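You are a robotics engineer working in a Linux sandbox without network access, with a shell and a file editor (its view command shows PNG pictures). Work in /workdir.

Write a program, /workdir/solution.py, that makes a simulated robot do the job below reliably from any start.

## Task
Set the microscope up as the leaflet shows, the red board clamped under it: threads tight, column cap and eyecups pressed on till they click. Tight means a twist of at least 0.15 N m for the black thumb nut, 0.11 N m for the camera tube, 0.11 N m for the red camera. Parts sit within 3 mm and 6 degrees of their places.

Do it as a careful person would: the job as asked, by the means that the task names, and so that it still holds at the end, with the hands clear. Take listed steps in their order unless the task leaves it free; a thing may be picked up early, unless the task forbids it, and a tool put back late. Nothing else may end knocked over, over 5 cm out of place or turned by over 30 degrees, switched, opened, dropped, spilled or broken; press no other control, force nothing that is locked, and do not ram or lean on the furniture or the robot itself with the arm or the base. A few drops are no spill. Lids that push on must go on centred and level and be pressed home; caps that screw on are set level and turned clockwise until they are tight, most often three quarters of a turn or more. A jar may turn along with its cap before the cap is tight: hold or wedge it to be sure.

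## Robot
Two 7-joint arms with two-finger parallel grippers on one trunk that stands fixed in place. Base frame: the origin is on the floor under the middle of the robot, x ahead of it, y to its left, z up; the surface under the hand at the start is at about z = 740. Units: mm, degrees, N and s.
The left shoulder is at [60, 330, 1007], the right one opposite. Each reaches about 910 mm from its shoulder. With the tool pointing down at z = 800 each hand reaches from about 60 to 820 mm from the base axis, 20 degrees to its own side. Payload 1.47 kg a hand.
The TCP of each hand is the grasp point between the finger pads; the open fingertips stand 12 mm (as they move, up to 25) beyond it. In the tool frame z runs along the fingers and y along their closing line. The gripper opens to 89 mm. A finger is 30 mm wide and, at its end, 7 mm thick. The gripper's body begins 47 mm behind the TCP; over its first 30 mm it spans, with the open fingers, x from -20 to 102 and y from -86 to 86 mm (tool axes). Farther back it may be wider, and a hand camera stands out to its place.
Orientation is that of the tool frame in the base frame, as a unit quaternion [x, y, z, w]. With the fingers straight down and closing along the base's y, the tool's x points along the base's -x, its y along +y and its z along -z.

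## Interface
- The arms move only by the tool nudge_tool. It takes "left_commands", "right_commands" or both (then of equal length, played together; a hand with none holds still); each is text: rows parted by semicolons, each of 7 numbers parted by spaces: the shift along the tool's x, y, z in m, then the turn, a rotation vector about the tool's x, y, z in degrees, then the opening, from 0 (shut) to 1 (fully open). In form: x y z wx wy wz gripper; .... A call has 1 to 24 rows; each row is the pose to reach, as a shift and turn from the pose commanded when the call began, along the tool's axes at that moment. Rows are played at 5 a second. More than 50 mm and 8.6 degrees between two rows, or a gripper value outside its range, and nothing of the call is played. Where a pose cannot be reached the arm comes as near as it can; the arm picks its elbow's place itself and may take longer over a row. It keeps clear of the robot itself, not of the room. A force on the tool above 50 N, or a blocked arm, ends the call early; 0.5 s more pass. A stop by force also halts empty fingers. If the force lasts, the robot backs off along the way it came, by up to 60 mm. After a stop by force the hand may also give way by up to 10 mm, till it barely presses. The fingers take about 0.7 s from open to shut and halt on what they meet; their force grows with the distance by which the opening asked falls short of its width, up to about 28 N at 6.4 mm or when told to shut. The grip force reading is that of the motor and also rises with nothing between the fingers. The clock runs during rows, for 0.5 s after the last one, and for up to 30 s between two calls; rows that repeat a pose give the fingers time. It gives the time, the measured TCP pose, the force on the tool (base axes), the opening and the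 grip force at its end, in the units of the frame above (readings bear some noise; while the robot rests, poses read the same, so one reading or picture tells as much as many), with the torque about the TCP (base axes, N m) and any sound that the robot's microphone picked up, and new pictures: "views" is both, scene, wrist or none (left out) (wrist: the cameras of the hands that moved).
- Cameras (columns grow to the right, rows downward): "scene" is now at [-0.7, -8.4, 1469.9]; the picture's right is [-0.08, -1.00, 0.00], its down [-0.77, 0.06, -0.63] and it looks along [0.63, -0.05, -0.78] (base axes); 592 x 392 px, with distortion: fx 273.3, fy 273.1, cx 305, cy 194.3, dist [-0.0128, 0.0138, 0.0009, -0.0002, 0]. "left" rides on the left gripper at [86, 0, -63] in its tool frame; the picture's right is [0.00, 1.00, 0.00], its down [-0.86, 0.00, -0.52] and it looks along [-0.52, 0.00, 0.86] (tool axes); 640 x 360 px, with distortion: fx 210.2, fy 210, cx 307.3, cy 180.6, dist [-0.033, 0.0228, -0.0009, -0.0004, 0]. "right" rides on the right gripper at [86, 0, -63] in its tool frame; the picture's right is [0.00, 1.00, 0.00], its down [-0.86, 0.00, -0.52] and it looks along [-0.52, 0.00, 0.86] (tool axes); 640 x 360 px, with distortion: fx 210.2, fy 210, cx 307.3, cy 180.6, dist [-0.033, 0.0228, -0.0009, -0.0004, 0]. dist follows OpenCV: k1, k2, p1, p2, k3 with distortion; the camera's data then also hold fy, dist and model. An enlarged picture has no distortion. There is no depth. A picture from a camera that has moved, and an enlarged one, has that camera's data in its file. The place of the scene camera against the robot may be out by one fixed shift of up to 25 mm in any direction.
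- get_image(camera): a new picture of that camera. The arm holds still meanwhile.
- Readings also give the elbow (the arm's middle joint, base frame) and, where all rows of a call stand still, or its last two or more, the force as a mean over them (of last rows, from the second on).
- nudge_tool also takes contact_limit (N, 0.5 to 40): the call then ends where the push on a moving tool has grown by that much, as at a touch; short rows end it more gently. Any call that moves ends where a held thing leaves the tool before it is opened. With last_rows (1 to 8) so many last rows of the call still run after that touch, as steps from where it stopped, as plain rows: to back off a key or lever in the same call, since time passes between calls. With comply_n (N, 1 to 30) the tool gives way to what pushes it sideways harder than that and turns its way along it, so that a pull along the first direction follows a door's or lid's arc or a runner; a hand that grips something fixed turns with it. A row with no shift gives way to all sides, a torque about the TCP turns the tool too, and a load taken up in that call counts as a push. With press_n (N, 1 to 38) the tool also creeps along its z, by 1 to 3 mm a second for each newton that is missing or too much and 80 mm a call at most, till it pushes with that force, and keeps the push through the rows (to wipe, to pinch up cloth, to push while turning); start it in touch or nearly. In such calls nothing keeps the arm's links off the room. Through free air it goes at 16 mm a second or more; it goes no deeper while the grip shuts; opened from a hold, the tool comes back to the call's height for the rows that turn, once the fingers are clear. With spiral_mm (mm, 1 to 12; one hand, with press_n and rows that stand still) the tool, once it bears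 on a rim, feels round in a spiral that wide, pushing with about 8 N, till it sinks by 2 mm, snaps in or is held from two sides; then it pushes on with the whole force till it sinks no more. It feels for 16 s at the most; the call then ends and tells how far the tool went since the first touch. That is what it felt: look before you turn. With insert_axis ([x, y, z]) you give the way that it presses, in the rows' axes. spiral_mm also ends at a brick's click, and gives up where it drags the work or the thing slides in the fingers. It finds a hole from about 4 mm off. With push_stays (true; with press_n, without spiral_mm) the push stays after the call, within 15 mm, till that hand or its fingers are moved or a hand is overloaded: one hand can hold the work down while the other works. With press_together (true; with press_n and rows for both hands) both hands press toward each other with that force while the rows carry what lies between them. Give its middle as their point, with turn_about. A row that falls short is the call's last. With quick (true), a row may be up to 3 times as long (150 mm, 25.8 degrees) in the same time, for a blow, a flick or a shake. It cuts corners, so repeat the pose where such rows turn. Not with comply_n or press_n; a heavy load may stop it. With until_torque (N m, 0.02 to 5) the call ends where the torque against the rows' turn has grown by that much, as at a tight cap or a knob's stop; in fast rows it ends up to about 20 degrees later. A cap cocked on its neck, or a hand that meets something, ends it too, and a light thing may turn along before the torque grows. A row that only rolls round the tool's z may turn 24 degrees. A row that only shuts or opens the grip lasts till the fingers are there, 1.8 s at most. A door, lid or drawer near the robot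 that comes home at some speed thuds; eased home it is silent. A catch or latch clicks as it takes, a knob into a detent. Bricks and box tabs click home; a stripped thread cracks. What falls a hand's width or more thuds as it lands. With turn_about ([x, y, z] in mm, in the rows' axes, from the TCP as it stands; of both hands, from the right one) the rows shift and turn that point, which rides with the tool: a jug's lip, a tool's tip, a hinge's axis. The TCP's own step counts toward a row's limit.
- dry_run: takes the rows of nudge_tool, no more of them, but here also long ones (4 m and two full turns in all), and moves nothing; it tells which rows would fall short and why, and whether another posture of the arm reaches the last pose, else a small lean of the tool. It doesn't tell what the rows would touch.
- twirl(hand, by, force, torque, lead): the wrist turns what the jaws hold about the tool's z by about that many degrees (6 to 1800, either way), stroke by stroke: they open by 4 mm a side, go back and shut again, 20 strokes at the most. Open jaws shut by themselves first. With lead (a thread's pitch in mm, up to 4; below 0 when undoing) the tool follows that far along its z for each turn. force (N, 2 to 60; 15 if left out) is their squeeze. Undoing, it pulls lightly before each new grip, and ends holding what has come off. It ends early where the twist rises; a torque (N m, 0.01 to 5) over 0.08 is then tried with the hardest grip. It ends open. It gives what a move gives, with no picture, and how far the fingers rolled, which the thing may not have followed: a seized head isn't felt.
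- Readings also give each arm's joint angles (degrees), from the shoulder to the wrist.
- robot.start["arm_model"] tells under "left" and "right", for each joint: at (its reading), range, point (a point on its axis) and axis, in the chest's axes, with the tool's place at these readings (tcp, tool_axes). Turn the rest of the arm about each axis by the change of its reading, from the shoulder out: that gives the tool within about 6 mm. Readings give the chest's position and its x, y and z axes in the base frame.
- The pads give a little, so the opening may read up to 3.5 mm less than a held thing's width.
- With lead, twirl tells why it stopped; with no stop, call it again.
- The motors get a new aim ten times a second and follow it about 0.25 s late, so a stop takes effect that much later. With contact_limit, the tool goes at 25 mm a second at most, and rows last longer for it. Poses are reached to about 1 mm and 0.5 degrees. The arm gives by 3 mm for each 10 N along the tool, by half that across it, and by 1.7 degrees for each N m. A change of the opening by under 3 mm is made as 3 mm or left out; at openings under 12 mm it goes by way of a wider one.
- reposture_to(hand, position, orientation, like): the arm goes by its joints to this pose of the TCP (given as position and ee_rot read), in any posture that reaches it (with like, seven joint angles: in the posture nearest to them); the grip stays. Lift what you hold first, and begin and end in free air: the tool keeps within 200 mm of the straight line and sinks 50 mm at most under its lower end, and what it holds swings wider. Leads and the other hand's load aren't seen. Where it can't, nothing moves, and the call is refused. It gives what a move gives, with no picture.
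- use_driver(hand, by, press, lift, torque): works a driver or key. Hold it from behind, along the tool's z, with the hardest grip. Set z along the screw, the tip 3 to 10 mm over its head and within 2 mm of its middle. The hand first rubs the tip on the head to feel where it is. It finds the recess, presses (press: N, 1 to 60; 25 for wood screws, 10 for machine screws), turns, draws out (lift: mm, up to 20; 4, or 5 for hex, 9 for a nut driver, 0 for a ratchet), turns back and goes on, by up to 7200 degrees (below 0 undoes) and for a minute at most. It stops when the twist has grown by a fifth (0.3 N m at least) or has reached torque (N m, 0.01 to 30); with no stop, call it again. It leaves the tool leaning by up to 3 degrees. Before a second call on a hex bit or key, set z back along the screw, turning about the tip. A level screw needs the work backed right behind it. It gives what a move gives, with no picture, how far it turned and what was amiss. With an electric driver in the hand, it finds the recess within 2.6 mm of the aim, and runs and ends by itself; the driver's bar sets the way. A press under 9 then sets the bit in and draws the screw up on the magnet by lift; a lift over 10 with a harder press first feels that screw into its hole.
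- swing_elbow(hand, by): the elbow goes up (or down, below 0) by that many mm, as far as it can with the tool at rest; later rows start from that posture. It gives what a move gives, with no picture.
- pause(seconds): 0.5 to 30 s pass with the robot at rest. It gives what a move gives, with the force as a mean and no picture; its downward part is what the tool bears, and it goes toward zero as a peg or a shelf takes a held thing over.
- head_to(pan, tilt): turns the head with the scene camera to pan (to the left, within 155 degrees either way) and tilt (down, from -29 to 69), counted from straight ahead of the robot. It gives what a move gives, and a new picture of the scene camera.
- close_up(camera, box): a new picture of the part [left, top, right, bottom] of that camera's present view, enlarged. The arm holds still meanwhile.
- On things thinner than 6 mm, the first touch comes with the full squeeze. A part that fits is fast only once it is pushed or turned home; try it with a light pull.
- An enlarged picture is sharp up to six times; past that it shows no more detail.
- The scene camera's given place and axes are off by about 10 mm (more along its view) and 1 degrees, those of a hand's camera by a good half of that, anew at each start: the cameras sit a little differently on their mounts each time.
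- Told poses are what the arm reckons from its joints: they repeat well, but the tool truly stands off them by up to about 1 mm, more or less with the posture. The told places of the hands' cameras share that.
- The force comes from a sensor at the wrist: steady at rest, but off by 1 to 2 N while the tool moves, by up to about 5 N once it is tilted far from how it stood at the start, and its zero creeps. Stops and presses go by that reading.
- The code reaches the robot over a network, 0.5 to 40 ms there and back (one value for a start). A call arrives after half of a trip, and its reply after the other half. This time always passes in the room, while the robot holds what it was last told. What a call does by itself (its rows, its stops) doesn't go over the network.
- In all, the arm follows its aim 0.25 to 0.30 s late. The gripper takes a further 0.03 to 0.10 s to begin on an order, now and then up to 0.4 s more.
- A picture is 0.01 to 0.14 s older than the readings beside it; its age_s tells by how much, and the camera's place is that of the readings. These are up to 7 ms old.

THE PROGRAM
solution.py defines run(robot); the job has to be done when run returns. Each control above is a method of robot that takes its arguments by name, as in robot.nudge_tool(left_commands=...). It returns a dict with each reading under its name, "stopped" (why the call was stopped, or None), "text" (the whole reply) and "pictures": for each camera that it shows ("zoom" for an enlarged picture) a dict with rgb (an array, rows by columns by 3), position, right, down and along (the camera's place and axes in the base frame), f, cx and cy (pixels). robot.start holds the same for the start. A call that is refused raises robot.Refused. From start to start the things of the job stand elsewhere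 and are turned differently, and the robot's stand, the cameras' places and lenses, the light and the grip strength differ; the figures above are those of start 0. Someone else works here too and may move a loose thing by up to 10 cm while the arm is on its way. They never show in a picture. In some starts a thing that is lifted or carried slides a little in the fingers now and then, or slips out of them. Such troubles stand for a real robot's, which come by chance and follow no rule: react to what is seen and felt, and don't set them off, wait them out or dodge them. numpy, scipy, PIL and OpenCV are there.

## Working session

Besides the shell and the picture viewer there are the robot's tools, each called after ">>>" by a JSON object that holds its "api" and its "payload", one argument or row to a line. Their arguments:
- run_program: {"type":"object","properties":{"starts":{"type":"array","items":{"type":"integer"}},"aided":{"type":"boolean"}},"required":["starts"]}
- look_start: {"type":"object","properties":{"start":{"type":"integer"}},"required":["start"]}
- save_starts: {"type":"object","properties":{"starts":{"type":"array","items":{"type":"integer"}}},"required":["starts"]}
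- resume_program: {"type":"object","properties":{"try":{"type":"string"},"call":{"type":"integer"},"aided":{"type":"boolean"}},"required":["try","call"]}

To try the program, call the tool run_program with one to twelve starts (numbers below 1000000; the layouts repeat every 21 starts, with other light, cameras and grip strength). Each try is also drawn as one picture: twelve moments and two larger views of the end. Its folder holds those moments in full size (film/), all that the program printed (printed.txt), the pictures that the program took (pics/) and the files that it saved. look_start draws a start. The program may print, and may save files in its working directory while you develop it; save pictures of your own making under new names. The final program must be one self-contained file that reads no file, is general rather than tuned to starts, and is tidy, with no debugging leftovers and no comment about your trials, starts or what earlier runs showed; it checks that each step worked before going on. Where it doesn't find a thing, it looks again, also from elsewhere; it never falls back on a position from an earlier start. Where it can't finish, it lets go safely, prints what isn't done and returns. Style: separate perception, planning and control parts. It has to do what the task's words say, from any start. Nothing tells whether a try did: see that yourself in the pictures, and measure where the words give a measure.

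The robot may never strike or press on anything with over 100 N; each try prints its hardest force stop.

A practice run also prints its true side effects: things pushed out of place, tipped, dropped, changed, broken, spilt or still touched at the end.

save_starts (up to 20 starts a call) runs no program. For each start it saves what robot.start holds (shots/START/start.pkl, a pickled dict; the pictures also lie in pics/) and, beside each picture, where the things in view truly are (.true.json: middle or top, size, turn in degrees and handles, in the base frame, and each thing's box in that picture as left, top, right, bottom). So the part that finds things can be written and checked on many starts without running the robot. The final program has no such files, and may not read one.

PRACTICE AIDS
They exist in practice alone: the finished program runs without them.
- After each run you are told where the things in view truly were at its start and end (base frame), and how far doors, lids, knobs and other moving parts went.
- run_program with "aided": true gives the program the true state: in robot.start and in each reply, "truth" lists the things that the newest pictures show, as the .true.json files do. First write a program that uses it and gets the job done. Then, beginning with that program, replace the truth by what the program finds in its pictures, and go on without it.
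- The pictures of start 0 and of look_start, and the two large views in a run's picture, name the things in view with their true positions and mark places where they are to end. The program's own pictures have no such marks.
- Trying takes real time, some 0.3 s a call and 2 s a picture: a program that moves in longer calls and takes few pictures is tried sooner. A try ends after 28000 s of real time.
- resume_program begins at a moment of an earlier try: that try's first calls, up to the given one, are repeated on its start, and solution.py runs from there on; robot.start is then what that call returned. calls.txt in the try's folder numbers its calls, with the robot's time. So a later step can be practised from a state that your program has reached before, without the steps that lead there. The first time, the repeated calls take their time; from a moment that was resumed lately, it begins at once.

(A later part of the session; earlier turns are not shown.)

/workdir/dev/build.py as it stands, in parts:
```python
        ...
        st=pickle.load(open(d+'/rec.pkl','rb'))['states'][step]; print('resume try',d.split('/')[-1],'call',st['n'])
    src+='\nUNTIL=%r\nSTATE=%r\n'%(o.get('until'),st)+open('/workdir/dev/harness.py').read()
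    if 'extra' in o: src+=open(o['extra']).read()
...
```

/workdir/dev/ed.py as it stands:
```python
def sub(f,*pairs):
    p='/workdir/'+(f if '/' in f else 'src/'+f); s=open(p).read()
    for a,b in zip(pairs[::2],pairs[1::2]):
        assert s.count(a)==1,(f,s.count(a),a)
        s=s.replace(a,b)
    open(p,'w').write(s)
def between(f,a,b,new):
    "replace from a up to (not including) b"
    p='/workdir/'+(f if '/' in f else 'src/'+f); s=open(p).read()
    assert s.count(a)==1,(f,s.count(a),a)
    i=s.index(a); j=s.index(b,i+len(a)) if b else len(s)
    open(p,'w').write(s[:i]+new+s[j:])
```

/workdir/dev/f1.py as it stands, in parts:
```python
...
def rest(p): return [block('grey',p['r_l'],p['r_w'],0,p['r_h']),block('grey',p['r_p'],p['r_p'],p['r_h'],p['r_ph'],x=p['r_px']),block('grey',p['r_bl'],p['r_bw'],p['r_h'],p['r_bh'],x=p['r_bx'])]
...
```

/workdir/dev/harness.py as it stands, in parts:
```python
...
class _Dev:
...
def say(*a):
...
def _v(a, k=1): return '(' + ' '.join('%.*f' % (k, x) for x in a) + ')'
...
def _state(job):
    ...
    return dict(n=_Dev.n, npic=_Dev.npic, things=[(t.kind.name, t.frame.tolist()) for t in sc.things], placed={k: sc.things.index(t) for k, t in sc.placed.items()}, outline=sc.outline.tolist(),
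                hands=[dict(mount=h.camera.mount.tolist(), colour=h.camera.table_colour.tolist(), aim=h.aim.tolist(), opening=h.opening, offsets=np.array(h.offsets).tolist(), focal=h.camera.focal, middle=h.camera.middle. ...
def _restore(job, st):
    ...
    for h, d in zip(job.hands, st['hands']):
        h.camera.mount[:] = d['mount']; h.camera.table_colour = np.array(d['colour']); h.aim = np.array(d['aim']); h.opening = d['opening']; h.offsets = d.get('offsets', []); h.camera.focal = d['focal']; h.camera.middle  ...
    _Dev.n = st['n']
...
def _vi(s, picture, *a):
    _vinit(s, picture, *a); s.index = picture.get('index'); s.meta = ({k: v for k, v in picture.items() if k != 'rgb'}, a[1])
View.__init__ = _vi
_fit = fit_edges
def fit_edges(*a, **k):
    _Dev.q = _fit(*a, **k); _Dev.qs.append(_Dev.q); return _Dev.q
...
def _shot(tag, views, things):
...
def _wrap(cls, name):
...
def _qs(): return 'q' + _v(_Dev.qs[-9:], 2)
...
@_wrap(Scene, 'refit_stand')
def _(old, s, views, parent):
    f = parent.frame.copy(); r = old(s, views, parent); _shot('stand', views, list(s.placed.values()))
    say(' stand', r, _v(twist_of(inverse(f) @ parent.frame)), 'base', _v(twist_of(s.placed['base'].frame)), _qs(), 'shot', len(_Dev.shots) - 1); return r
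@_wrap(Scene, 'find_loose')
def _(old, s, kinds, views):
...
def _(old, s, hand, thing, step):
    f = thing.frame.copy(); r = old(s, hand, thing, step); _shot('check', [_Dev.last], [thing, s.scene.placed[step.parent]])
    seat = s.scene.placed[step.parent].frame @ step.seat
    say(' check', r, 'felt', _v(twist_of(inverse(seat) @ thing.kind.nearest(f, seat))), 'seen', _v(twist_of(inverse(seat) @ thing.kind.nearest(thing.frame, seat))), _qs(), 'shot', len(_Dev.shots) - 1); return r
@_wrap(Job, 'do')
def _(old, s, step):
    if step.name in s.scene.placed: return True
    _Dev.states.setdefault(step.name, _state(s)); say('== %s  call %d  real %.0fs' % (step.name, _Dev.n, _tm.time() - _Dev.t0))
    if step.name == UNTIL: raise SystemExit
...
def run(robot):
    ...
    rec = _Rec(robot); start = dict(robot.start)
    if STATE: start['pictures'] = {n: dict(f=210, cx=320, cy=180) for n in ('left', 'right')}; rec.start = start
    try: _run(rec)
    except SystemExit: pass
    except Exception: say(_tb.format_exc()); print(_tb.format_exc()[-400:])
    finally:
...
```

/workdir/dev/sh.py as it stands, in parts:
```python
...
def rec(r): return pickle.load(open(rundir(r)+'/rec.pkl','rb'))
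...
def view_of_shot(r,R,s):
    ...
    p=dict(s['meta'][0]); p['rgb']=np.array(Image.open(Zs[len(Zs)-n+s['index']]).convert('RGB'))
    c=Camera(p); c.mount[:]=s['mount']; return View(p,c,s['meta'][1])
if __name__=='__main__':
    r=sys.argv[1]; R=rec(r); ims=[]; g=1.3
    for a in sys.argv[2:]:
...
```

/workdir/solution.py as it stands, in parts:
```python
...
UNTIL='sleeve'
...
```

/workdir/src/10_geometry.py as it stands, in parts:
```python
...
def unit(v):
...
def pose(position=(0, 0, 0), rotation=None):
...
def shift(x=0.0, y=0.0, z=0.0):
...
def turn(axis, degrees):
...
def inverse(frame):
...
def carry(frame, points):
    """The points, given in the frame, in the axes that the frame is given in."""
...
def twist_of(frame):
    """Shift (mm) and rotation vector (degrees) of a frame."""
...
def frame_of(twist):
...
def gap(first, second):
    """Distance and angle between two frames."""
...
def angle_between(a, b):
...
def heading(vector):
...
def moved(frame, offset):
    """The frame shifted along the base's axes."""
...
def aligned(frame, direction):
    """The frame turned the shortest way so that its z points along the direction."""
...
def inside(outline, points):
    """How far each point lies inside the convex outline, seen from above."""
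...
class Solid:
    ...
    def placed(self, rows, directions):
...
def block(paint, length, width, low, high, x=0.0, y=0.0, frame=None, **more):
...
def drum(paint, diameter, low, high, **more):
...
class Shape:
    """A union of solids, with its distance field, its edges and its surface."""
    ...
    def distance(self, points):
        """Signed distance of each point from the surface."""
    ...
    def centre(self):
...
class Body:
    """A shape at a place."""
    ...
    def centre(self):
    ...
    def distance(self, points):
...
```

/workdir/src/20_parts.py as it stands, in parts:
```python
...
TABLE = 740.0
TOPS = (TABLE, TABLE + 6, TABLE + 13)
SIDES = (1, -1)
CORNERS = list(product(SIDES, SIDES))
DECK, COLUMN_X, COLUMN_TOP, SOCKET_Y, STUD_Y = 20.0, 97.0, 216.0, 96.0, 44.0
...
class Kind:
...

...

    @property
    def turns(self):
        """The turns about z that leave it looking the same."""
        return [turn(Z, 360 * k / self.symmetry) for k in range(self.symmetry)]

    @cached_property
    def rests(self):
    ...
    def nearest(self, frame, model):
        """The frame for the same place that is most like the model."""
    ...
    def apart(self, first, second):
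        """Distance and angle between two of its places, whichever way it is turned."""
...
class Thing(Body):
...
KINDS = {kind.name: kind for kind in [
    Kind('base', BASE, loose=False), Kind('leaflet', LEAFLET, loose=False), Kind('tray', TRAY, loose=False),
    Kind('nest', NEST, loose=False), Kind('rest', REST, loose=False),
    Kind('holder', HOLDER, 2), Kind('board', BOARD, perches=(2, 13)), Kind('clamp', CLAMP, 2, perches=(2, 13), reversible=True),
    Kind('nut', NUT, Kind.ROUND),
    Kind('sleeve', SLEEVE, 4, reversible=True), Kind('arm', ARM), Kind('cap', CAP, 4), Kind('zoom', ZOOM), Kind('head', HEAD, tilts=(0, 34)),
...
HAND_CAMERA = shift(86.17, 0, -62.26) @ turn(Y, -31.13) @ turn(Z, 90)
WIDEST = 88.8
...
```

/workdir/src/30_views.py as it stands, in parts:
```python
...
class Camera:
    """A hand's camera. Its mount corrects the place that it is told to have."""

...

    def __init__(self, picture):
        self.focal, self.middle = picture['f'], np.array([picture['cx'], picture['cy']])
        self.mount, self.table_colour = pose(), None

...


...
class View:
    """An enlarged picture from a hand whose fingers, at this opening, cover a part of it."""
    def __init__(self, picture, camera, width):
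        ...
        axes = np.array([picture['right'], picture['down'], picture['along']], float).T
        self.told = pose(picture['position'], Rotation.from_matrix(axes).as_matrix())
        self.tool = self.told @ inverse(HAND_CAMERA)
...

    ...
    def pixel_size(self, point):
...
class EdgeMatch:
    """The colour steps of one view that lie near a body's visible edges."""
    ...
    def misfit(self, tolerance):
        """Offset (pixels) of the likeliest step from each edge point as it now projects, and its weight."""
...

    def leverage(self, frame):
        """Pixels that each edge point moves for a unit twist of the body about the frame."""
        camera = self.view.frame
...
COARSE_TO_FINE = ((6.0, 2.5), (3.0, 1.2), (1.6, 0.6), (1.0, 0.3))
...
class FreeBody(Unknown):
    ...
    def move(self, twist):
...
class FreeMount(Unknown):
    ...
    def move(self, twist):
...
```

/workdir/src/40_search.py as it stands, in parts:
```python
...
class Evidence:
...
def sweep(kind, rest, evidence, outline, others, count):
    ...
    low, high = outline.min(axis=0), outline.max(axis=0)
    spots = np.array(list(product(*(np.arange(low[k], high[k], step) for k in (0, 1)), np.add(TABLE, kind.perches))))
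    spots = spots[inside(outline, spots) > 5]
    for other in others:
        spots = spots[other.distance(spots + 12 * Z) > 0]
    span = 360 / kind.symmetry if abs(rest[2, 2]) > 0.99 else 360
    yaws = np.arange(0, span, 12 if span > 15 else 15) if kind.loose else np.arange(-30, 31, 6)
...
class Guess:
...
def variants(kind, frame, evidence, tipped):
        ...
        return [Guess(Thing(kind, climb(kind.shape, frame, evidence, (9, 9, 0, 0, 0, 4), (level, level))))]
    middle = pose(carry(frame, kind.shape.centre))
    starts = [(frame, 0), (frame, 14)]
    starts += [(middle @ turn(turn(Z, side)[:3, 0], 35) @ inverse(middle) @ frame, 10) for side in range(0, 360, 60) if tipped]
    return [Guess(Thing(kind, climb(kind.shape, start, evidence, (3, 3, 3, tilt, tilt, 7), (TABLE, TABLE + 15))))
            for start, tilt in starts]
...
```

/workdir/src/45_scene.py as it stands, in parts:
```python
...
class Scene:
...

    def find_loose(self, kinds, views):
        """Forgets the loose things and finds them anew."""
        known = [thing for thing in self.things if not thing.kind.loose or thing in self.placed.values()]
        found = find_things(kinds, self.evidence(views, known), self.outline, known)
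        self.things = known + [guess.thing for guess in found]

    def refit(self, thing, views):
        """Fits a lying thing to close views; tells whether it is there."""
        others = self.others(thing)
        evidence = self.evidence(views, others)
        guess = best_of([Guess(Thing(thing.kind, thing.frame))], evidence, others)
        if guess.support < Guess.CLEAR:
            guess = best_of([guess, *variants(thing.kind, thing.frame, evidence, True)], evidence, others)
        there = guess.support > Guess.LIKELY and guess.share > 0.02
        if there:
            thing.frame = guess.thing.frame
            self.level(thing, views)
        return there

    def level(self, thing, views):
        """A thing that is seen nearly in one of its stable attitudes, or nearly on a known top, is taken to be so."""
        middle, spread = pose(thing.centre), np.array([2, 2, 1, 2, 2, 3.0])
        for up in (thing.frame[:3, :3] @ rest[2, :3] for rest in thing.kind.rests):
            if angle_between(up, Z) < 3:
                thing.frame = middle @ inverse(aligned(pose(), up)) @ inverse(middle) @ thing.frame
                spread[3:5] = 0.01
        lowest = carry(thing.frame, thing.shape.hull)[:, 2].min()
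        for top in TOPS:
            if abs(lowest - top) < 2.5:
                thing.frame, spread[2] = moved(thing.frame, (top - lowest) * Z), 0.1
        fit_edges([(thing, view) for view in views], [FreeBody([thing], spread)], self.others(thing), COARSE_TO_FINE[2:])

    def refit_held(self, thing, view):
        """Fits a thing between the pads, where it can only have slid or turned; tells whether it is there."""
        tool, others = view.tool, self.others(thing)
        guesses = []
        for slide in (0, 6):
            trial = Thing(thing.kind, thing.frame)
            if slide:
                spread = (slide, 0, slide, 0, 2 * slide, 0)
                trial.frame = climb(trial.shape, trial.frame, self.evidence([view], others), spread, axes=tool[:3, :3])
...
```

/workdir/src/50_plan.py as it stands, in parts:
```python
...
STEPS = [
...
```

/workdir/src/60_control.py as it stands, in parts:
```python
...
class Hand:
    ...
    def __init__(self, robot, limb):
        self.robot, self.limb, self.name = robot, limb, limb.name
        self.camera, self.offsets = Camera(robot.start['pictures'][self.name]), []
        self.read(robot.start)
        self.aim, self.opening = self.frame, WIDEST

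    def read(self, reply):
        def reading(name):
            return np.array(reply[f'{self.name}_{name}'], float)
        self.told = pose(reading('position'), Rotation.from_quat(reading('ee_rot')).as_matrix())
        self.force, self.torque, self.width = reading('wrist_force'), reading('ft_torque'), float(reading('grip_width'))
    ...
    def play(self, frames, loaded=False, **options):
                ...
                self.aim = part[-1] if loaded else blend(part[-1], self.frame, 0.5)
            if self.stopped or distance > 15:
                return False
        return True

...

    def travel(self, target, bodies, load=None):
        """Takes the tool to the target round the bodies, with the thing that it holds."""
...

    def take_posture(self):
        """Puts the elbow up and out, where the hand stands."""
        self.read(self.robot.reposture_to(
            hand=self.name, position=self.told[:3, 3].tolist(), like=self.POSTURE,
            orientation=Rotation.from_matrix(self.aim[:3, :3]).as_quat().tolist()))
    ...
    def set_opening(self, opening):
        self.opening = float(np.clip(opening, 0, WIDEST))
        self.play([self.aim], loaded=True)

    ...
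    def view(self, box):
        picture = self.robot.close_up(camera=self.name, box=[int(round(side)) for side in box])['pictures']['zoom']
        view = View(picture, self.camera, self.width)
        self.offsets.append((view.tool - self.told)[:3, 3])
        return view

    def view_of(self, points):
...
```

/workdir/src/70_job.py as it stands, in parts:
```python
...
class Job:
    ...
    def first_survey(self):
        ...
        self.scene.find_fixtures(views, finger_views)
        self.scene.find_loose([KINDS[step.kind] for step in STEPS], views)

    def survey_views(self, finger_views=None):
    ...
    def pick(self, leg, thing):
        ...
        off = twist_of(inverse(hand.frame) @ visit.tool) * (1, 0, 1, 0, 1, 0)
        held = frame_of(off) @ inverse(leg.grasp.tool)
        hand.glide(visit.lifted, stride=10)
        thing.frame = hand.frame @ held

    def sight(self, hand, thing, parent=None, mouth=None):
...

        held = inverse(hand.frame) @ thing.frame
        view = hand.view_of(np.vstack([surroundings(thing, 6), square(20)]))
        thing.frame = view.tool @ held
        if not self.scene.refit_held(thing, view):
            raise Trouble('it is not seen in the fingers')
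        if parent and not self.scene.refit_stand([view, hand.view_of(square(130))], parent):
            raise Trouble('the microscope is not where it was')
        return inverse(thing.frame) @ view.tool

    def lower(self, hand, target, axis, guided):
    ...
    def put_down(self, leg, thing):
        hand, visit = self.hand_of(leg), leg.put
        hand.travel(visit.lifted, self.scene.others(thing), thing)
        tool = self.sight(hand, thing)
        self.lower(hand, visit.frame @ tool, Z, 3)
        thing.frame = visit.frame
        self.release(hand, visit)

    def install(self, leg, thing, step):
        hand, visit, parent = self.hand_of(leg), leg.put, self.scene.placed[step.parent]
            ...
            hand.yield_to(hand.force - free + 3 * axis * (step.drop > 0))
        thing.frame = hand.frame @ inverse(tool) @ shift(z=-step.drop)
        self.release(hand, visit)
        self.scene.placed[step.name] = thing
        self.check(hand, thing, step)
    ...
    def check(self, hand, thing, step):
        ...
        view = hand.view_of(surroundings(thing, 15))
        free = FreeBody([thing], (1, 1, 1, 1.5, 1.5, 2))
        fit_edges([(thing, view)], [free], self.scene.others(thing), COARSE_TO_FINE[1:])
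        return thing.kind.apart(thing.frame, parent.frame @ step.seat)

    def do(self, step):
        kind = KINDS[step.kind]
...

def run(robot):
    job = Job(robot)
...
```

View /tmp/m.png

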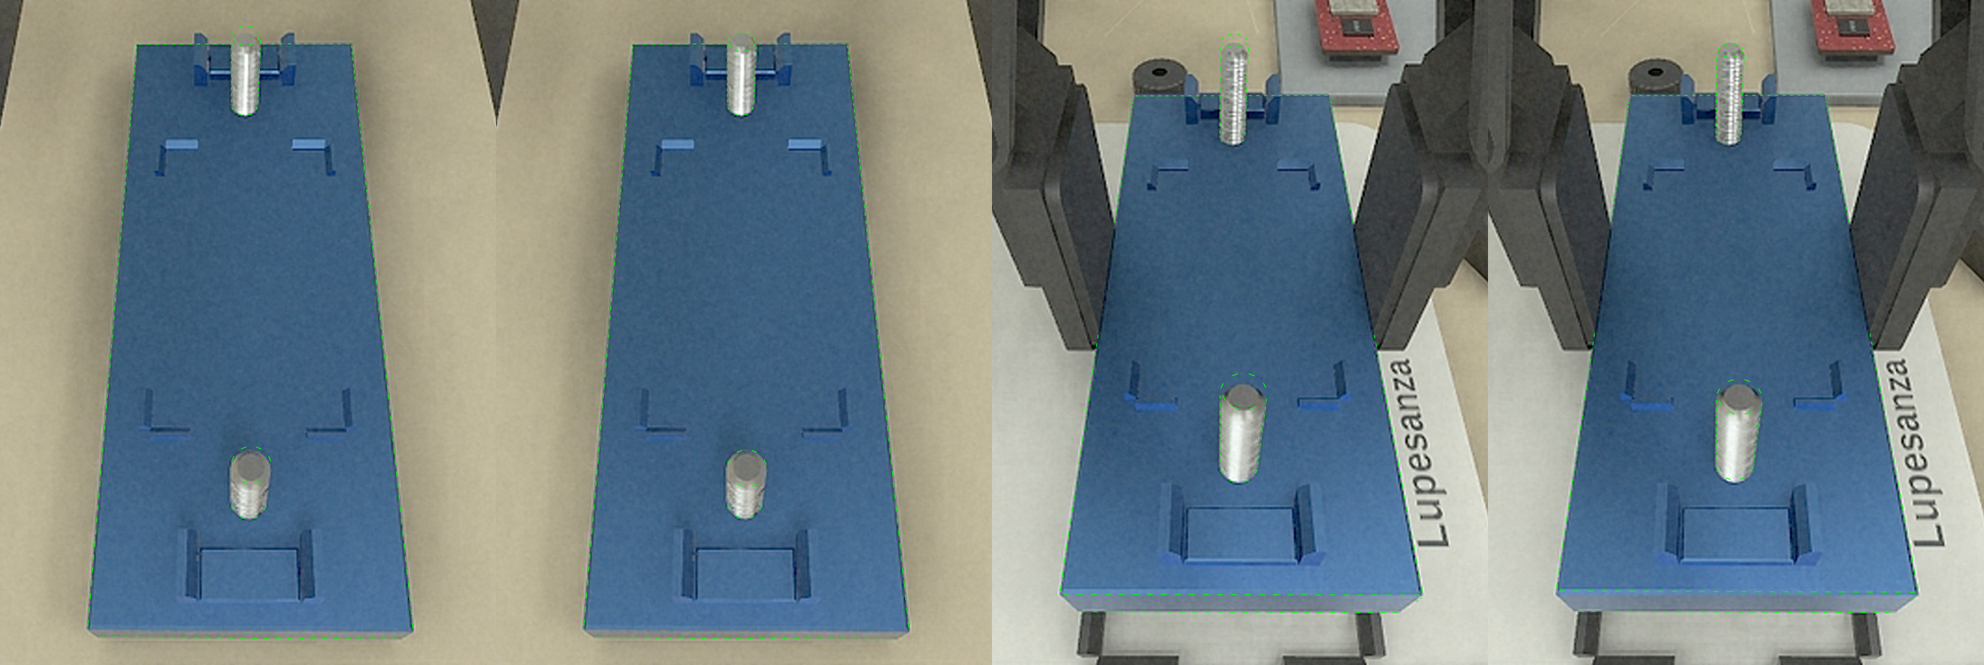

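```bash
cd /workdir/dev; export OMP_NUM_THREADS=1; cat > t.py <<'E'
from sh import *
def H(t=14,top=35,L=128,W=52,f=.5):
    return Shape([block('blue',W,L,0,t,fillet=f),*(drum('metal',6,t,top,y=STUD_Y*a,fillet=1) for a in SIDES)],2)
for r,off in (('013_start1',-1.25),('013_start0',-.35),('012',-.35)):
  R=rec(r)
  def f0(a): return [f for n,f in R['shots'][a]['things'] if n=='holder'][0]
  for a in (12,13):
    v=view_of_shot(r,R,R['shots'][a]); res=[]
    for dy,dz in product((-5,-2.5,0,2.5,5),(-2,0,2)):
        b=Body(H(),f0(a)@shift(0,dy,dz)); res.append((fit_edges([(b,v)],[FreeBody([b],(3,3,3,.01,.01,3))]),b))
    q,b=max(res,key=lambda x:x[0]); d=b.centre-v.eye; free=b.frame[2,3]-off
    b.frame=moved(b.frame,d/d[2]*(740+off-b.frame[2,3]))
    m=EdgeMatch(b,v,2.5); o,t=m.misfit(1.5); sc=v.pixel_size(carry(b.frame,m.local)); o=o*sc; P=m.local; s=''
    near=np.sign(carry(inverse(b.frame),v.eye)[1])
    for name,k in (('x+',(P[:,0]>25)&(P[:,2]>12)),('x-',(P[:,0]<-25)&(P[:,2]>12)),('neartop',(near*P[:,1]>63)&(P[:,2]>12)),('nearbot',(near*P[:,1]>63)&(P[:,2]<2)),('far',(near*P[:,1]<-63)&(P[:,2]>12))):
        k&=t>.3
        if k.sum()>3: s+=' %s %.2f'%(name,np.median(o[k]))
    print(r,a,'f%.0f d%.0f px%.2f free z %.1f'%(v.focal,np.linalg.norm(d),m.scale,free),s)
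E
python3 t.py
```

```text
013_start1 12 f484 d232 px0.46 free z 737.4  x+ -0.15 x- -0.14 nearbot -1.03 far -0.99
013_start1 13 f440 d162 px0.36 free z 739.1  x+ -0.12 x- -0.08 nearbot -0.46 far -0.45
013_start0 12 f465 d217 px0.46 free z 739.1  x+ -0.10 x- -0.13 nearbot -1.75 far -0.31
013_start0 13 f406 d150 px0.37 free z 739.9  x+ -0.04 x- -0.02 nearbot -0.07 far -0.10
012 12 f466 d217 px0.46 free z 738.3  x+ -0.09 x- -0.09 nearbot -0.72 far -0.75
012 13 f408 d149 px0.36 free z 740.1  x+ -0.00 x- 0.02 nearbot 0.01 far -0.12
```

```bash
cd /workdir/dev; export OMP_NUM_THREADS=1; cat > t.py <<'E'
from sh import *
def mk(power):
    def slopes(s):
        t=cv2.GaussianBlur(((s.rgb.astype(np.float32)+6)/100)**power,(0,0),.9)*(5/power)
        red,green,blue=cv2.split(t); t=cv2.merge([(red+green+blue)/3,.8*(red-blue),.8*(red-green)])
        return [cv2.Sobel(t,cv2.CV_32F,dx,1-dx,scale=1/8) for dx in (1,0)]
    return slopes
for r,off,ids in (('013_start1',-1.25,(12,13)),('013_start0',-.35,(12,13)),('012',-.35,(12,13,18,19,24,25))):
  R=rec(r)
  for a in ids:
    n,f=R['shots'][a]['things'][0]; o=[]
    for power in (.5,1,1.6,2.2):
        v=view_of_shot(r,R,R['shots'][a]); v.slopes=mk(power)(v); res=[]
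        for dy,dz in product((-4,-2,0,2,4),(-2,0,2)):
            b=Thing(KINDS[n],f@shift(0,dy,dz)); res.append((fit_edges([(b,v)],[FreeBody([b],(3,3,3,.01,.01,3))]),b))
        q,b=max(res,key=lambda x:x[0]); o.append('%.1f q%.2f'%(b.frame[2,3]-off-(740 if n=='holder' else 753),q))
    print(r,a,n,o)
E
python3 t.py
```

```text
013_start1 12 holder ['-2.6 q0.73', '-2.4 q0.72', '-2.1 q0.71', '-1.9 q0.70']
013_start1 13 holder ['-0.7 q0.77', '-0.6 q0.74', '-0.5 q0.72', '-0.4 q0.70']
013_start0 12 holder ['-2.0 q0.69', '-0.2 q0.69', '0.3 q0.67', '0.6 q0.63']
013_start0 13 holder ['0.1 q0.76', '0.3 q0.75', '0.6 q0.71', '0.8 q0.67']
012 12 holder ['-1.6 q0.72', '-1.2 q0.72', '0.3 q0.68', '0.9 q0.64']
012 13 holder ['0.3 q0.73', '0.5 q0.72', '0.7 q0.68', '1.0 q0.65']
012 18 board ['1.3 q0.89', '1.5 q0.88', '1.5 q0.87', '1.6 q0.85']
012 19 board ['1.1 q0.94', '1.2 q0.93', '1.2 q0.93', '1.4 q0.90']
012 24 clamp ['1.5 q0.93', '1.4 q0.94', '1.3 q0.94', '1.1 q0.93']
012 25 clamp ['0.3 q0.87', '-0.2 q0.86', '-0.3 q0.85', '-0.5 q0.82']
```

```bash
cd /workdir/dev; python3 - <<'E'
from ed import *
sub('30_views.py','''    """A hand's camera. Its mount corrects the place that it is told to have."""''','''    """A hand's camera. Its offset (base axes) and its mount correct the place that it is told to have."""''',
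'''    def __init__(self, picture):
        self.focal, self.middle = picture['f'], np.array([picture['cx'], picture['cy']])
''','''    def __init__(self, picture, tool):
        self.focal, self.middle = picture['f'], np.array([picture['cx'], picture['cy']])
        self.offset = (tool @ HAND_CAMERA)[:3, 3] - picture['position']
''',"pose(picture['position'], Rotation","pose(picture['position'] + camera.offset, Rotation",
'''    def leverage(self, frame):
        """Pixels''','''    def agreement(self, went, tolerance):
        """How many edge points would lie on steps, for each row of distances (pixels) that they might go."""
        misses = (self.offsets - went[..., None]).astype(np.float32) / np.float32(max(tolerance / self.scale, 0.7))
        return (self.trust * np.exp(-0.5 * misses ** 2)).max(axis=2).sum(axis=1)

    def leverage(self, frame):
        """Pixels''')
between('30_views.py','def fit_edges(',None,'''def edge_matches(sightings, reach, others):
    shown = list({body: None for body, _ in sightings}) + list(others)
    matches = [EdgeMatch(body, view, reach, [other for other in shown if other is not body]) for body, view in sightings]
    return [match for match in matches if len(match.local)]


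def fit_edges(sightings, unknowns, others=(), stages=COARSE_TO_FINE):
    """Changes the unknowns till the edges of each (body, view) lie on colour steps; gives the share that do."""
    weight = np.concatenate([unknown.weight for unknown in unknowns])
    support = []
    for reach, tolerance in stages:
        matches = edge_matches(sightings, reach, others)
        for _ in range(3):
            normal, support = np.diag(weight), []
            pull = -weight * np.concatenate([unknown.went for unknown in unknowns])
            for match in matches:
                offsets, trust = match.misfit(tolerance)
                leverage = np.hstack([unknown.leverage(match) for unknown in unknowns])
                weighted = leverage.T * trust / (4 * max(tolerance / match.scale, 1) ** 2)
                normal, pull = normal + weighted @ leverage, pull + weighted @ offsets
                support += list(trust)
            for unknown, twist in zip(unknowns, np.linalg.solve(normal, pull).reshape(-1, 6)):
                unknown.move(twist)
                unknown.went += twist
    return np.sum(support) / max(len(support), 20)


def scout_edges(bodies, views, spread, others, pivot=None):
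    """Like fit_edges for bodies that move as one, but first tries many places, so as not to take a wrong edge."""
    sightings, free = list(product(bodies, views)), FreeBody(bodies, spread, pivot)
    matches, chance = edge_matches(sightings, 3 * max(spread[:3]), others), np.random.default_rng(0)
    best = np.zeros((1, 6))
    for share, tolerance, count in ((1, 1.0, 700), (0.35, 0.7, 14), (0.15, 0.5, 10), (0.07, 0.35, 6)):
        tries = np.r_[best, best.repeat(count, axis=0) + chance.normal(size=(len(best) * count, 6)) * share * spread]
        score = sum(match.agreement(tries @ free.leverage(match).T, tolerance) for match in matches)
        best = tries[np.argsort(-(score + 1) * (1 - 0.01 * np.square(tries) @ free.weight))[:30]]
    free.move(best[0])
    free.went += best[0]
    return fit_edges(sightings, [free], others, COARSE_TO_FINE[2:] + COARSE_TO_FINE[3:])
''')
between('45_scene.py','    def find_loose(',None,'''    def find_loose(self, kinds, views):
        """Keeps the loose things that are still where they were, and finds the rest of these kinds."""
        fixed = [thing for thing in self.things if not thing.kind.loose or thing in self.placed.values()]
        evidence, missing, kept = self.evidence(views, fixed), list(kinds), []
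        for thing in self.others(*fixed):
            guess = best_of([Guess(Thing(thing.kind, thing.frame))], evidence, self.others(thing))
            if guess.support > Guess.SURE and guess.share > 0.1 and thing.kind.apart(thing.frame, guess.thing.frame)[0] < 4:
                kept.append(thing)
                missing.remove(thing.kind)
        for item, thing in product(evidence, kept):
            item.explain(thing)
        found = [guess.thing for guess in find_things(missing, evidence, self.outline, fixed + kept)]
        self.things = fixed + kept + found
        for thing in found:
            self.settle(thing, thing.centre + Z)

    def settle(self, thing, eye):
        """Takes a thing that is seen nearly in a stable attitude, or nearly on a top, to be so; gives its slack."""
        middle, slack = pose(thing.centre), np.array([1.5, 1.5, 1.5, 2, 2, 2.0])
        for up in [thing.frame[:3, :3] @ rest[2, :3] for rest in thing.kind.rests]:
            if angle_between(up, Z) < 3:
                thing.frame = middle @ inverse(aligned(pose(), up)) @ inverse(middle) @ thing.frame
                slack[3:5] = 0.01
        corners = carry(thing.frame, thing.shape.hull)
        foot = corners[corners[:, 2] < corners[:, 2].min() + 0.3].mean(axis=0)
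        fixtures = [other for other in self.things if not other.kind.loose]
        tops = [top for top in TOPS if all(other.distance([[*foot[:2], top + 4]])[0] > -1.5 for other in fixtures)]
        rise = min((top - corners[:, 2].min() for top in tops), key=abs, default=np.inf)
        if -3.5 < rise < 6:
            sight = unit(eye - thing.centre)
            thing.frame, slack[2] = moved(thing.frame, sight * rise / max(sight[2], 0.5)), 0.05
        return slack

    def refit(self, thing, views):
        """Fits a lying thing to close views; tells whether it is there."""
        others = self.others(thing)
        evidence = self.evidence(views, others)
        trial = Thing(thing.kind, thing.frame)
        guess = Guess(trial, support=scout_edges([trial], views, np.array([2.5, 2.5, 1.5, 1.5, 1.5, 3]), others))
        if guess.weigh(evidence).support < Guess.CLEAR:
            rival = best_of(variants(thing.kind, thing.frame, evidence, True), evidence, others)
            guess = max(guess, rival, key=lambda guess: guess.merit)
        if guess.support < Guess.LIKELY or guess.share < 0.02:
            return False
        thing.frame = guess.thing.frame
        scout_edges([thing], views[-1:], self.settle(thing, views[-1].eye), others)
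        return True

    def refit_held(self, thing, view):
        """Fits a thing between the pads, where it can only have slid or turned; tells whether it is there."""
        tool, others, guesses = view.tool, self.others(thing), []
        for slide in (0, 4, 10):
            trial = Thing(thing.kind, thing.frame)
            if slide:
                spread = (slide, 0, slide, 0, 2 * slide, 0)
                trial.frame = climb(trial.shape, trial.frame, self.evidence([view], others), spread, axes=tool[:3, :3])
            guesses.append((scout_edges([trial], [view], np.array([2, 0.3, 1, 0.3, 2, 0.3]), others, tool), trial.frame))
            if guesses[0][0] > Guess.CLEAR:
                break
        support, thing.frame = max(guesses, key=lambda guess: guess[0])
        return support > Guess.LIKELY

    def refit_stand(self, views):
        """Fits what has been set up so far, as a whole; tells whether it is there."""
        stand = list(self.placed.values())
        base = stand[0].frame
        upright = shift(*base[:2, 3], TABLE) @ turn(Z, heading(base[:3, 0])) @ inverse(base)
        for thing in stand:
            thing.frame = upright @ thing.frame
        return scout_edges(stand, views, np.array([2, 2, 0.1, 0.02, 0.02, 0.7]), self.others(*stand)) > Guess.LIKELY

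    def refit_placed(self, thing, views, play):
        """Fits a thing that sits on the microscope, within its play (mm); tells whether it is there."""
        spread = play * np.array([1, 1, 0.5, 1.2, 1.2, 1.5])
        return scout_edges([thing], views, spread, self.others(thing), thing.frame @ pose(thing.shape.centre)) > Guess.LIKELY
''')
sub('20_parts.py',"TOPS = (TABLE, TABLE + 6, TABLE + 13)\n","TOPS = TABLE + np.array([0, 6, 13, 20])\n")
sub('60_control.py','''        self.camera, self.offsets = Camera(robot.start['pictures'][self.name]), []
        self.read(robot.start)
        self.aim, self.opening = self.frame, WIDEST
''','''        self.read(robot.start)
        self.camera = Camera(robot.start['pictures'][self.name], self.frame)
        self.aim, self.opening = self.frame, WIDEST
        self.load = self.held = None
''',"self.told = pose(reading","self.frame = pose(reading",'''    @property
    def frame(self):
        """The tool's place, counted as its camera's place is."""
        return moved(self.told, np.mean(self.offsets or [np.zeros(3)], axis=0))

''','',"self.told[:3, 3]","self.aim[:3, 3]",'''        view = View(picture, self.camera, self.width)
        self.offsets.append((view.tool - self.told)[:3, 3])
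        return view
''','''        return View(picture, self.camera, self.width)
''','''            if self.stopped or distance > 15:
                return False
''','''            if self.load:
                self.load.frame = self.frame @ self.held
                if self.width < 1.5:
                    self.load = None
                    raise Trouble('it slipped out of the fingers')
            if self.stopped or distance > 15:
                return False
''')
between('60_control.py','    def travel(','    def take_posture','''    def travel(self, target, bodies):
        """Takes the tool, with what it holds, to the target round the bodies."""
        balls = hand_balls(round(max(self.opening, self.width)), 12)
        if self.load:
            balls = np.vstack([balls, shape_balls(self.load.shape, self.held)])
        states = find_way(self.limb, self.aim, target, balls, [body for body in bodies if body is not self.load])
        if states is None:
            raise Trouble('there is no free way')
        legs = [self.limb.between(*ends, 30 if self.load else 40, self.SWING)[1:] for ends in zip(states, states[1:])]
        if not self.play(np.concatenate(legs)):
            raise Trouble('the arm did not get there')

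''')
sub('60_control.py','''        self.opening = float(np.clip(opening, 0, WIDEST))
''','''        self.opening, self.load = float(np.clip(opening, 0, WIDEST)), None
''')
sub('70_job.py','''        held = frame_of(off) @ inverse(leg.grasp.tool)
        hand.glide(visit.lifted, stride=10)
        thing.frame = hand.frame @ held
''','''        hand.load, hand.held = thing, frame_of(off) @ inverse(leg.grasp.tool)
        hand.glide(visit.lifted, stride=10)
''','''        held = inverse(hand.frame) @ thing.frame
        view =''','''        view =''',"thing.frame = view.tool @ held","thing.frame = view.tool @ hand.held",
'''        if parent and not self.scene.refit_stand([view, hand.view_of(square(130))], parent):
            raise Trouble('the microscope is not where it was')
        return inverse(thing.frame) @ view.tool
''','''        hand.held = inverse(view.tool) @ thing.frame
        if parent:
            views = [view, hand.view_of(square(130))]
            if not self.scene.refit_stand(views):
                raise Trouble('the microscope is not where it was')
            if parent.kind.loose:
                self.scene.refit_placed(parent, views, 0.4)
        return inverse(hand.held)
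''','''        hand.travel(visit.lifted, self.scene.others(thing), thing)
        tool = self.sight(hand, thing)
''','''        hand.travel(visit.lifted, self.scene.things)
        tool = self.sight(hand, thing)
''',"hand.travel(visit.lifted, self.scene.others(thing), thing)","hand.travel(visit.lifted, self.scene.things)",
'''        thing.frame = hand.frame @ inverse(tool) @ shift(z=-step.drop)
        self.release(hand, visit)
''','''        self.release(hand, visit)
        thing.frame = thing.kind.nearest(thing.frame @ shift(z=-step.drop), parent.frame @ step.seat)
''','''        self.scene.find_loose([KINDS[step.kind] for step in STEPS], views)
''','''        self.scene.find_loose(self.wanted(), views)

    def wanted(self):
        return [KINDS[step.kind] for step in STEPS if step.name not in self.scene.placed]
''','''        free = FreeBody([thing], (1, 1, 1, 1.5, 1.5, 2))
        fit_edges([(thing, view)], [free], self.scene.others(thing), COARSE_TO_FINE[1:])
        return thing.kind.apart(thing.frame, parent.frame @ step.seat)
''','''        self.scene.refit_placed(thing, [view], 1.5)
        return thing.kind.apart(thing.frame, parent.frame @ step.seat)
''')
between('70_job.py','    def do(self, step):','def run(','''    def recover(self):
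        """Lets go, brings the hands home and looks over the table anew."""
        for hand in self.hands:
            if gap(hand.frame, hand.limb.home)[0] > 20:
                hand.set_opening(hand.width + 8)
                hand.glide(hand.aim @ shift(z=-50))
                self.go_home(hand)
        self.scene.find_loose(self.wanted(), self.survey_views())

    def attempt(self, step):
        things = self.scene.loose(KINDS[step.kind])
        if not things:
            raise Trouble('it is not found')
        thing = max(things, key=lambda thing: thing.centre[1])
        while step.name not in self.scene.placed:
            goal = seat_station(step, self.scene.placed[step.parent].frame @ step.seat)
            leg = self.approach(thing, goal)
            self.pick(leg, thing)
            if leg.put.station.final:
                self.install(leg, thing, step)
            else:
                self.put_down(leg, thing)
            self.go_home(self.hand_of(leg))

    def do(self, step):
        for _ in range(3):
            try:
                return self.attempt(step)
            except Trouble:
                self.recover()
        raise Trouble(step.name)


''')
sub('40_search.py','''    spots = np.array(list(product(*(np.arange(low[k], high[k], step) for k in (0, 1)), np.add(TABLE, kind.perches))))
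    spots = spots[inside(outline, spots) > 5]
    for other in others:
''','''    spots = np.array(list(product(*(np.arange(low[k], high[k], step) for k in (0, 1)), np.add(TABLE, kind.perches))))
    spots = spots[inside(outline, spots) > 5]
    for other in others:
        spots[other.distance(spots * (1, 1, 0) + (TABLE + DECK - 3) * Z) < 0, 2] = TABLE + DECK + 3
''',"(TABLE, TABLE + 15))))","(TABLE, max(TABLE + 15, lowest + 12)))))",
"    middle = pose(carry(frame, kind.shape.centre))\n","    middle, lowest = pose(carry(frame, kind.shape.centre)), carry(frame, kind.shape.hull)[:, 2].min()\n")
sub('dev/harness.py',"offsets=np.array(h.offsets).tolist()","offset=h.camera.offset.tolist()","h.offsets = d.get('offsets', []);","h.camera.offset = np.array(d['offset']);",
"s.meta = ({k: v for k, v in picture.items() if k != 'rgb'}, a[1])","s.meta = ({**{k: v for k, v in picture.items() if k != 'rgb'}, 'position': s.told[:3, 3]}, a[1])",
"dict(f=210, cx=320, cy=180)","dict(f=210, cx=320, cy=180, position=np.zeros(3))",
'''def _(old, s, views, parent):
    f = parent.frame.copy(); r = old(s, views, parent); _shot('stand', views, list(s.placed.values()))
    say(' stand', r, _v(twist_of(inverse(f) @ parent.frame)), 'base', _v(twist_of(s.placed['base'].frame)), _qs(), 'shot', len(_Dev.shots) - 1); return r
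''','''def _(old, s, views):
    r = old(s, views); _shot('stand', views, list(s.placed.values()))
    say(' stand', r, 'base', _v(twist_of(s.placed['base'].frame)), _qs(), 'shot', len(_Dev.shots) - 1); return r
@_wrap(Scene, 'refit_placed')
def _(old, s, thing, views, play):
    f = thing.frame.copy(); r = old(s, thing, views, play); _shot('placed', views[:1], [thing])
    say(' placed', thing.kind.name, r, _v(twist_of(inverse(f) @ thing.frame)), _qs(), 'shot', len(_Dev.shots) - 1); return r
_ti = Trouble.__init__
def _tinit(s, *a): _ti(s, *a); say(' !! TROUBLE', *a); print('!', _Dev.n, _Dev.step, *a)
Trouble.__init__ = _tinit; _Dev.step = ''
''',"; _shot('check', [_Dev.last], [thing, s.scene.placed[step.parent]])","","say(' check', r, ","say(' check', ",
"    _Dev.states.setdefault(","    _Dev.step = step.name; _Dev.states.setdefault(",
"print(_tb.format_exc()[-400:])","print(_tb.format_exc()[-150:])")
sub('dev/sh.py',"c=Camera(p);","c=Camera(p,pose()); c.offset=np.zeros(3);")
E
cat > rp.py <<'E'
"""rp.py RUN [STEP [UNTIL]]: replays a recorded try offline through the present code (log to stdout)"""
import sys,glob,pickle,numpy as np
from PIL import Image
d=sorted(glob.glob('/workdir/runs/%s*'%sys.argv[1]))[0]; R=pickle.load(open(d+'/rec.pkl','rb'))
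Zs=sorted(glob.glob(d+'/pics/*_zoom.png'),key=lambda f:int(f.split('/')[-1].split('_')[0])); Zs=Zs[len(Zs)-sum(x[0]=='close_up' for x in R['replies']):]
n0=R['resumed']['n'] if R['resumed'] else 0
st=R['states'][sys.argv[2]] if len(sys.argv)>2 and sys.argv[2]!='-' else R['resumed']
class Refused(Exception): pass
class Fake:
    Refused=Refused
    def __init__(s):
        s.i=st['n']-n0 if st else 0; s.k=sum(x[0]=='close_up' for x in R['replies'][:s.i])
        s.start=dict(R['start'])
        for x in R['replies'][:s.i]:
            if isinstance(x[2],dict) and 'left_position' in x[2]: s.start=dict(x[2])
    def __getattr__(s,name):
        def call(**k):
            if s.i>=len(R['replies']): raise SystemExit
            n,_,q=R['replies'][s.i]
            if n!=name: print('DIVERGED at',s.i+n0+1,name,'vs',n); raise SystemExit
            s.i+=1
            if isinstance(q,str): raise Refused(q)
            q=dict(q)
            if n=='close_up': q['pictures']={'zoom':dict(q['pictures']['zoom'],rgb=np.array(Image.open(Zs[s.k]).convert('RGB')))}; s.k+=1
            return q
        return call
ns={'UNTIL':sys.argv[3] if len(sys.argv)>3 else None,'STATE':st,'__name__':'__main__'}
for f in sorted(glob.glob('/workdir/src/*.py'))+['/workdir/dev/harness.py']: exec(compile(open(f).read(),f,'exec'),ns)
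D=ns['_Dev']; D.f=sys.stdout; D.quiet=True; F=Fake(); D.npic=F.k
ns['run'](F)
pickle.dump(D.shots,open('/tmp/shots.pkl','wb'))
E
sed -i "s#    r=sys.argv\[1\]; R=rec(r); ims=\[\]; g=1.3#    r=sys.argv[1]; R=rec(r); ims=[]; g=1.3\n    if 'rp' in sys.argv: R['shots']=pickle.load(open('/tmp/shots.pkl','rb'))#" sh.py
export OMP_NUM_THREADS=1 OPENBLAS_NUM_THREADS=1; time python3 rp.py 013_start1 | grep -v '#' | cut -c1-600
```

```text
 survey 37s 24 leaflet(954 -302 870) t0; base(637 -40 849) t0; tray(504 -347 749) t0; rest(627 355 748) t0; nest(527 181 751) t0; sleeve(895 181 795) t0; arm(705 393 777) t10; holder(642 -397 758) t0; head(471 66 784) t0; camera(501 -590 762) t0; zoom(700 228 794) t0; board(541 -252 755) t0; lamp(683 -536 786) t0; lamp(725 -295 786) t0; tube(798 -320 755) t90; cap(500 -113 748) t0; eyepiece(649 148 764) t0; eyecup(466 -257 753) t0; eyecup(817 -486 747) t0; nut(630 -208 747) t0; nut(452 -28 747) t0; eyepiece(479 452 764) t0; clamp(540 -332 757) t0; clamp(539 -399 758) t4
 mounts ['(2.92 -2.81 -0.26 0.36 -0.08 0.19)', '(2.84 7.79 -1.12 -0.43 0.41 -0.11)']
== holder  call 36  real 47s
 plan 0.5s right w52 g0/0.4 (642,-396,740 l0 r75 o66)>(601,-39,758 l0 r118 o59)
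 refit holder True (643.1 -392.5 757.5) tilt 0.0 d (0.9 4.1 -0.0) a0.1 q(0.76 0.67) shot 12
 refit holder True (643.7 -394.6 757.5) tilt 0.0 d (0.7 -2.0 -0.0) a0.1 q(0.61 0.67) shot 13
 held True (-1.3 -0.1 0.5 0.1 0.2 -0.1) q(0.69) shot 14
 stand True base (602.4 -38.1 739.9 0.0 -0.0 -0.3) q(0.74) shot 16
 lower left 5.2
 lower left 0.4
 placed holder True (0.7 1.3 0.0 1.7 0.1 -0.2) q(0.71) shot 17
 check felt (-0.3 -1.4 -1.0 -1.8 0.1 0.5) seen (0.4 -0.1 -1.0 -0.0 0.2 0.2) q(0.71) shot 17
== board  call 59  real 50s
 !! TROUBLE no hand can take it
! 59 board no hand can take it
calls 60 placed 1 real 51s
real	0m51.675s
user	0m50.985s
sys	0m0.666s
```

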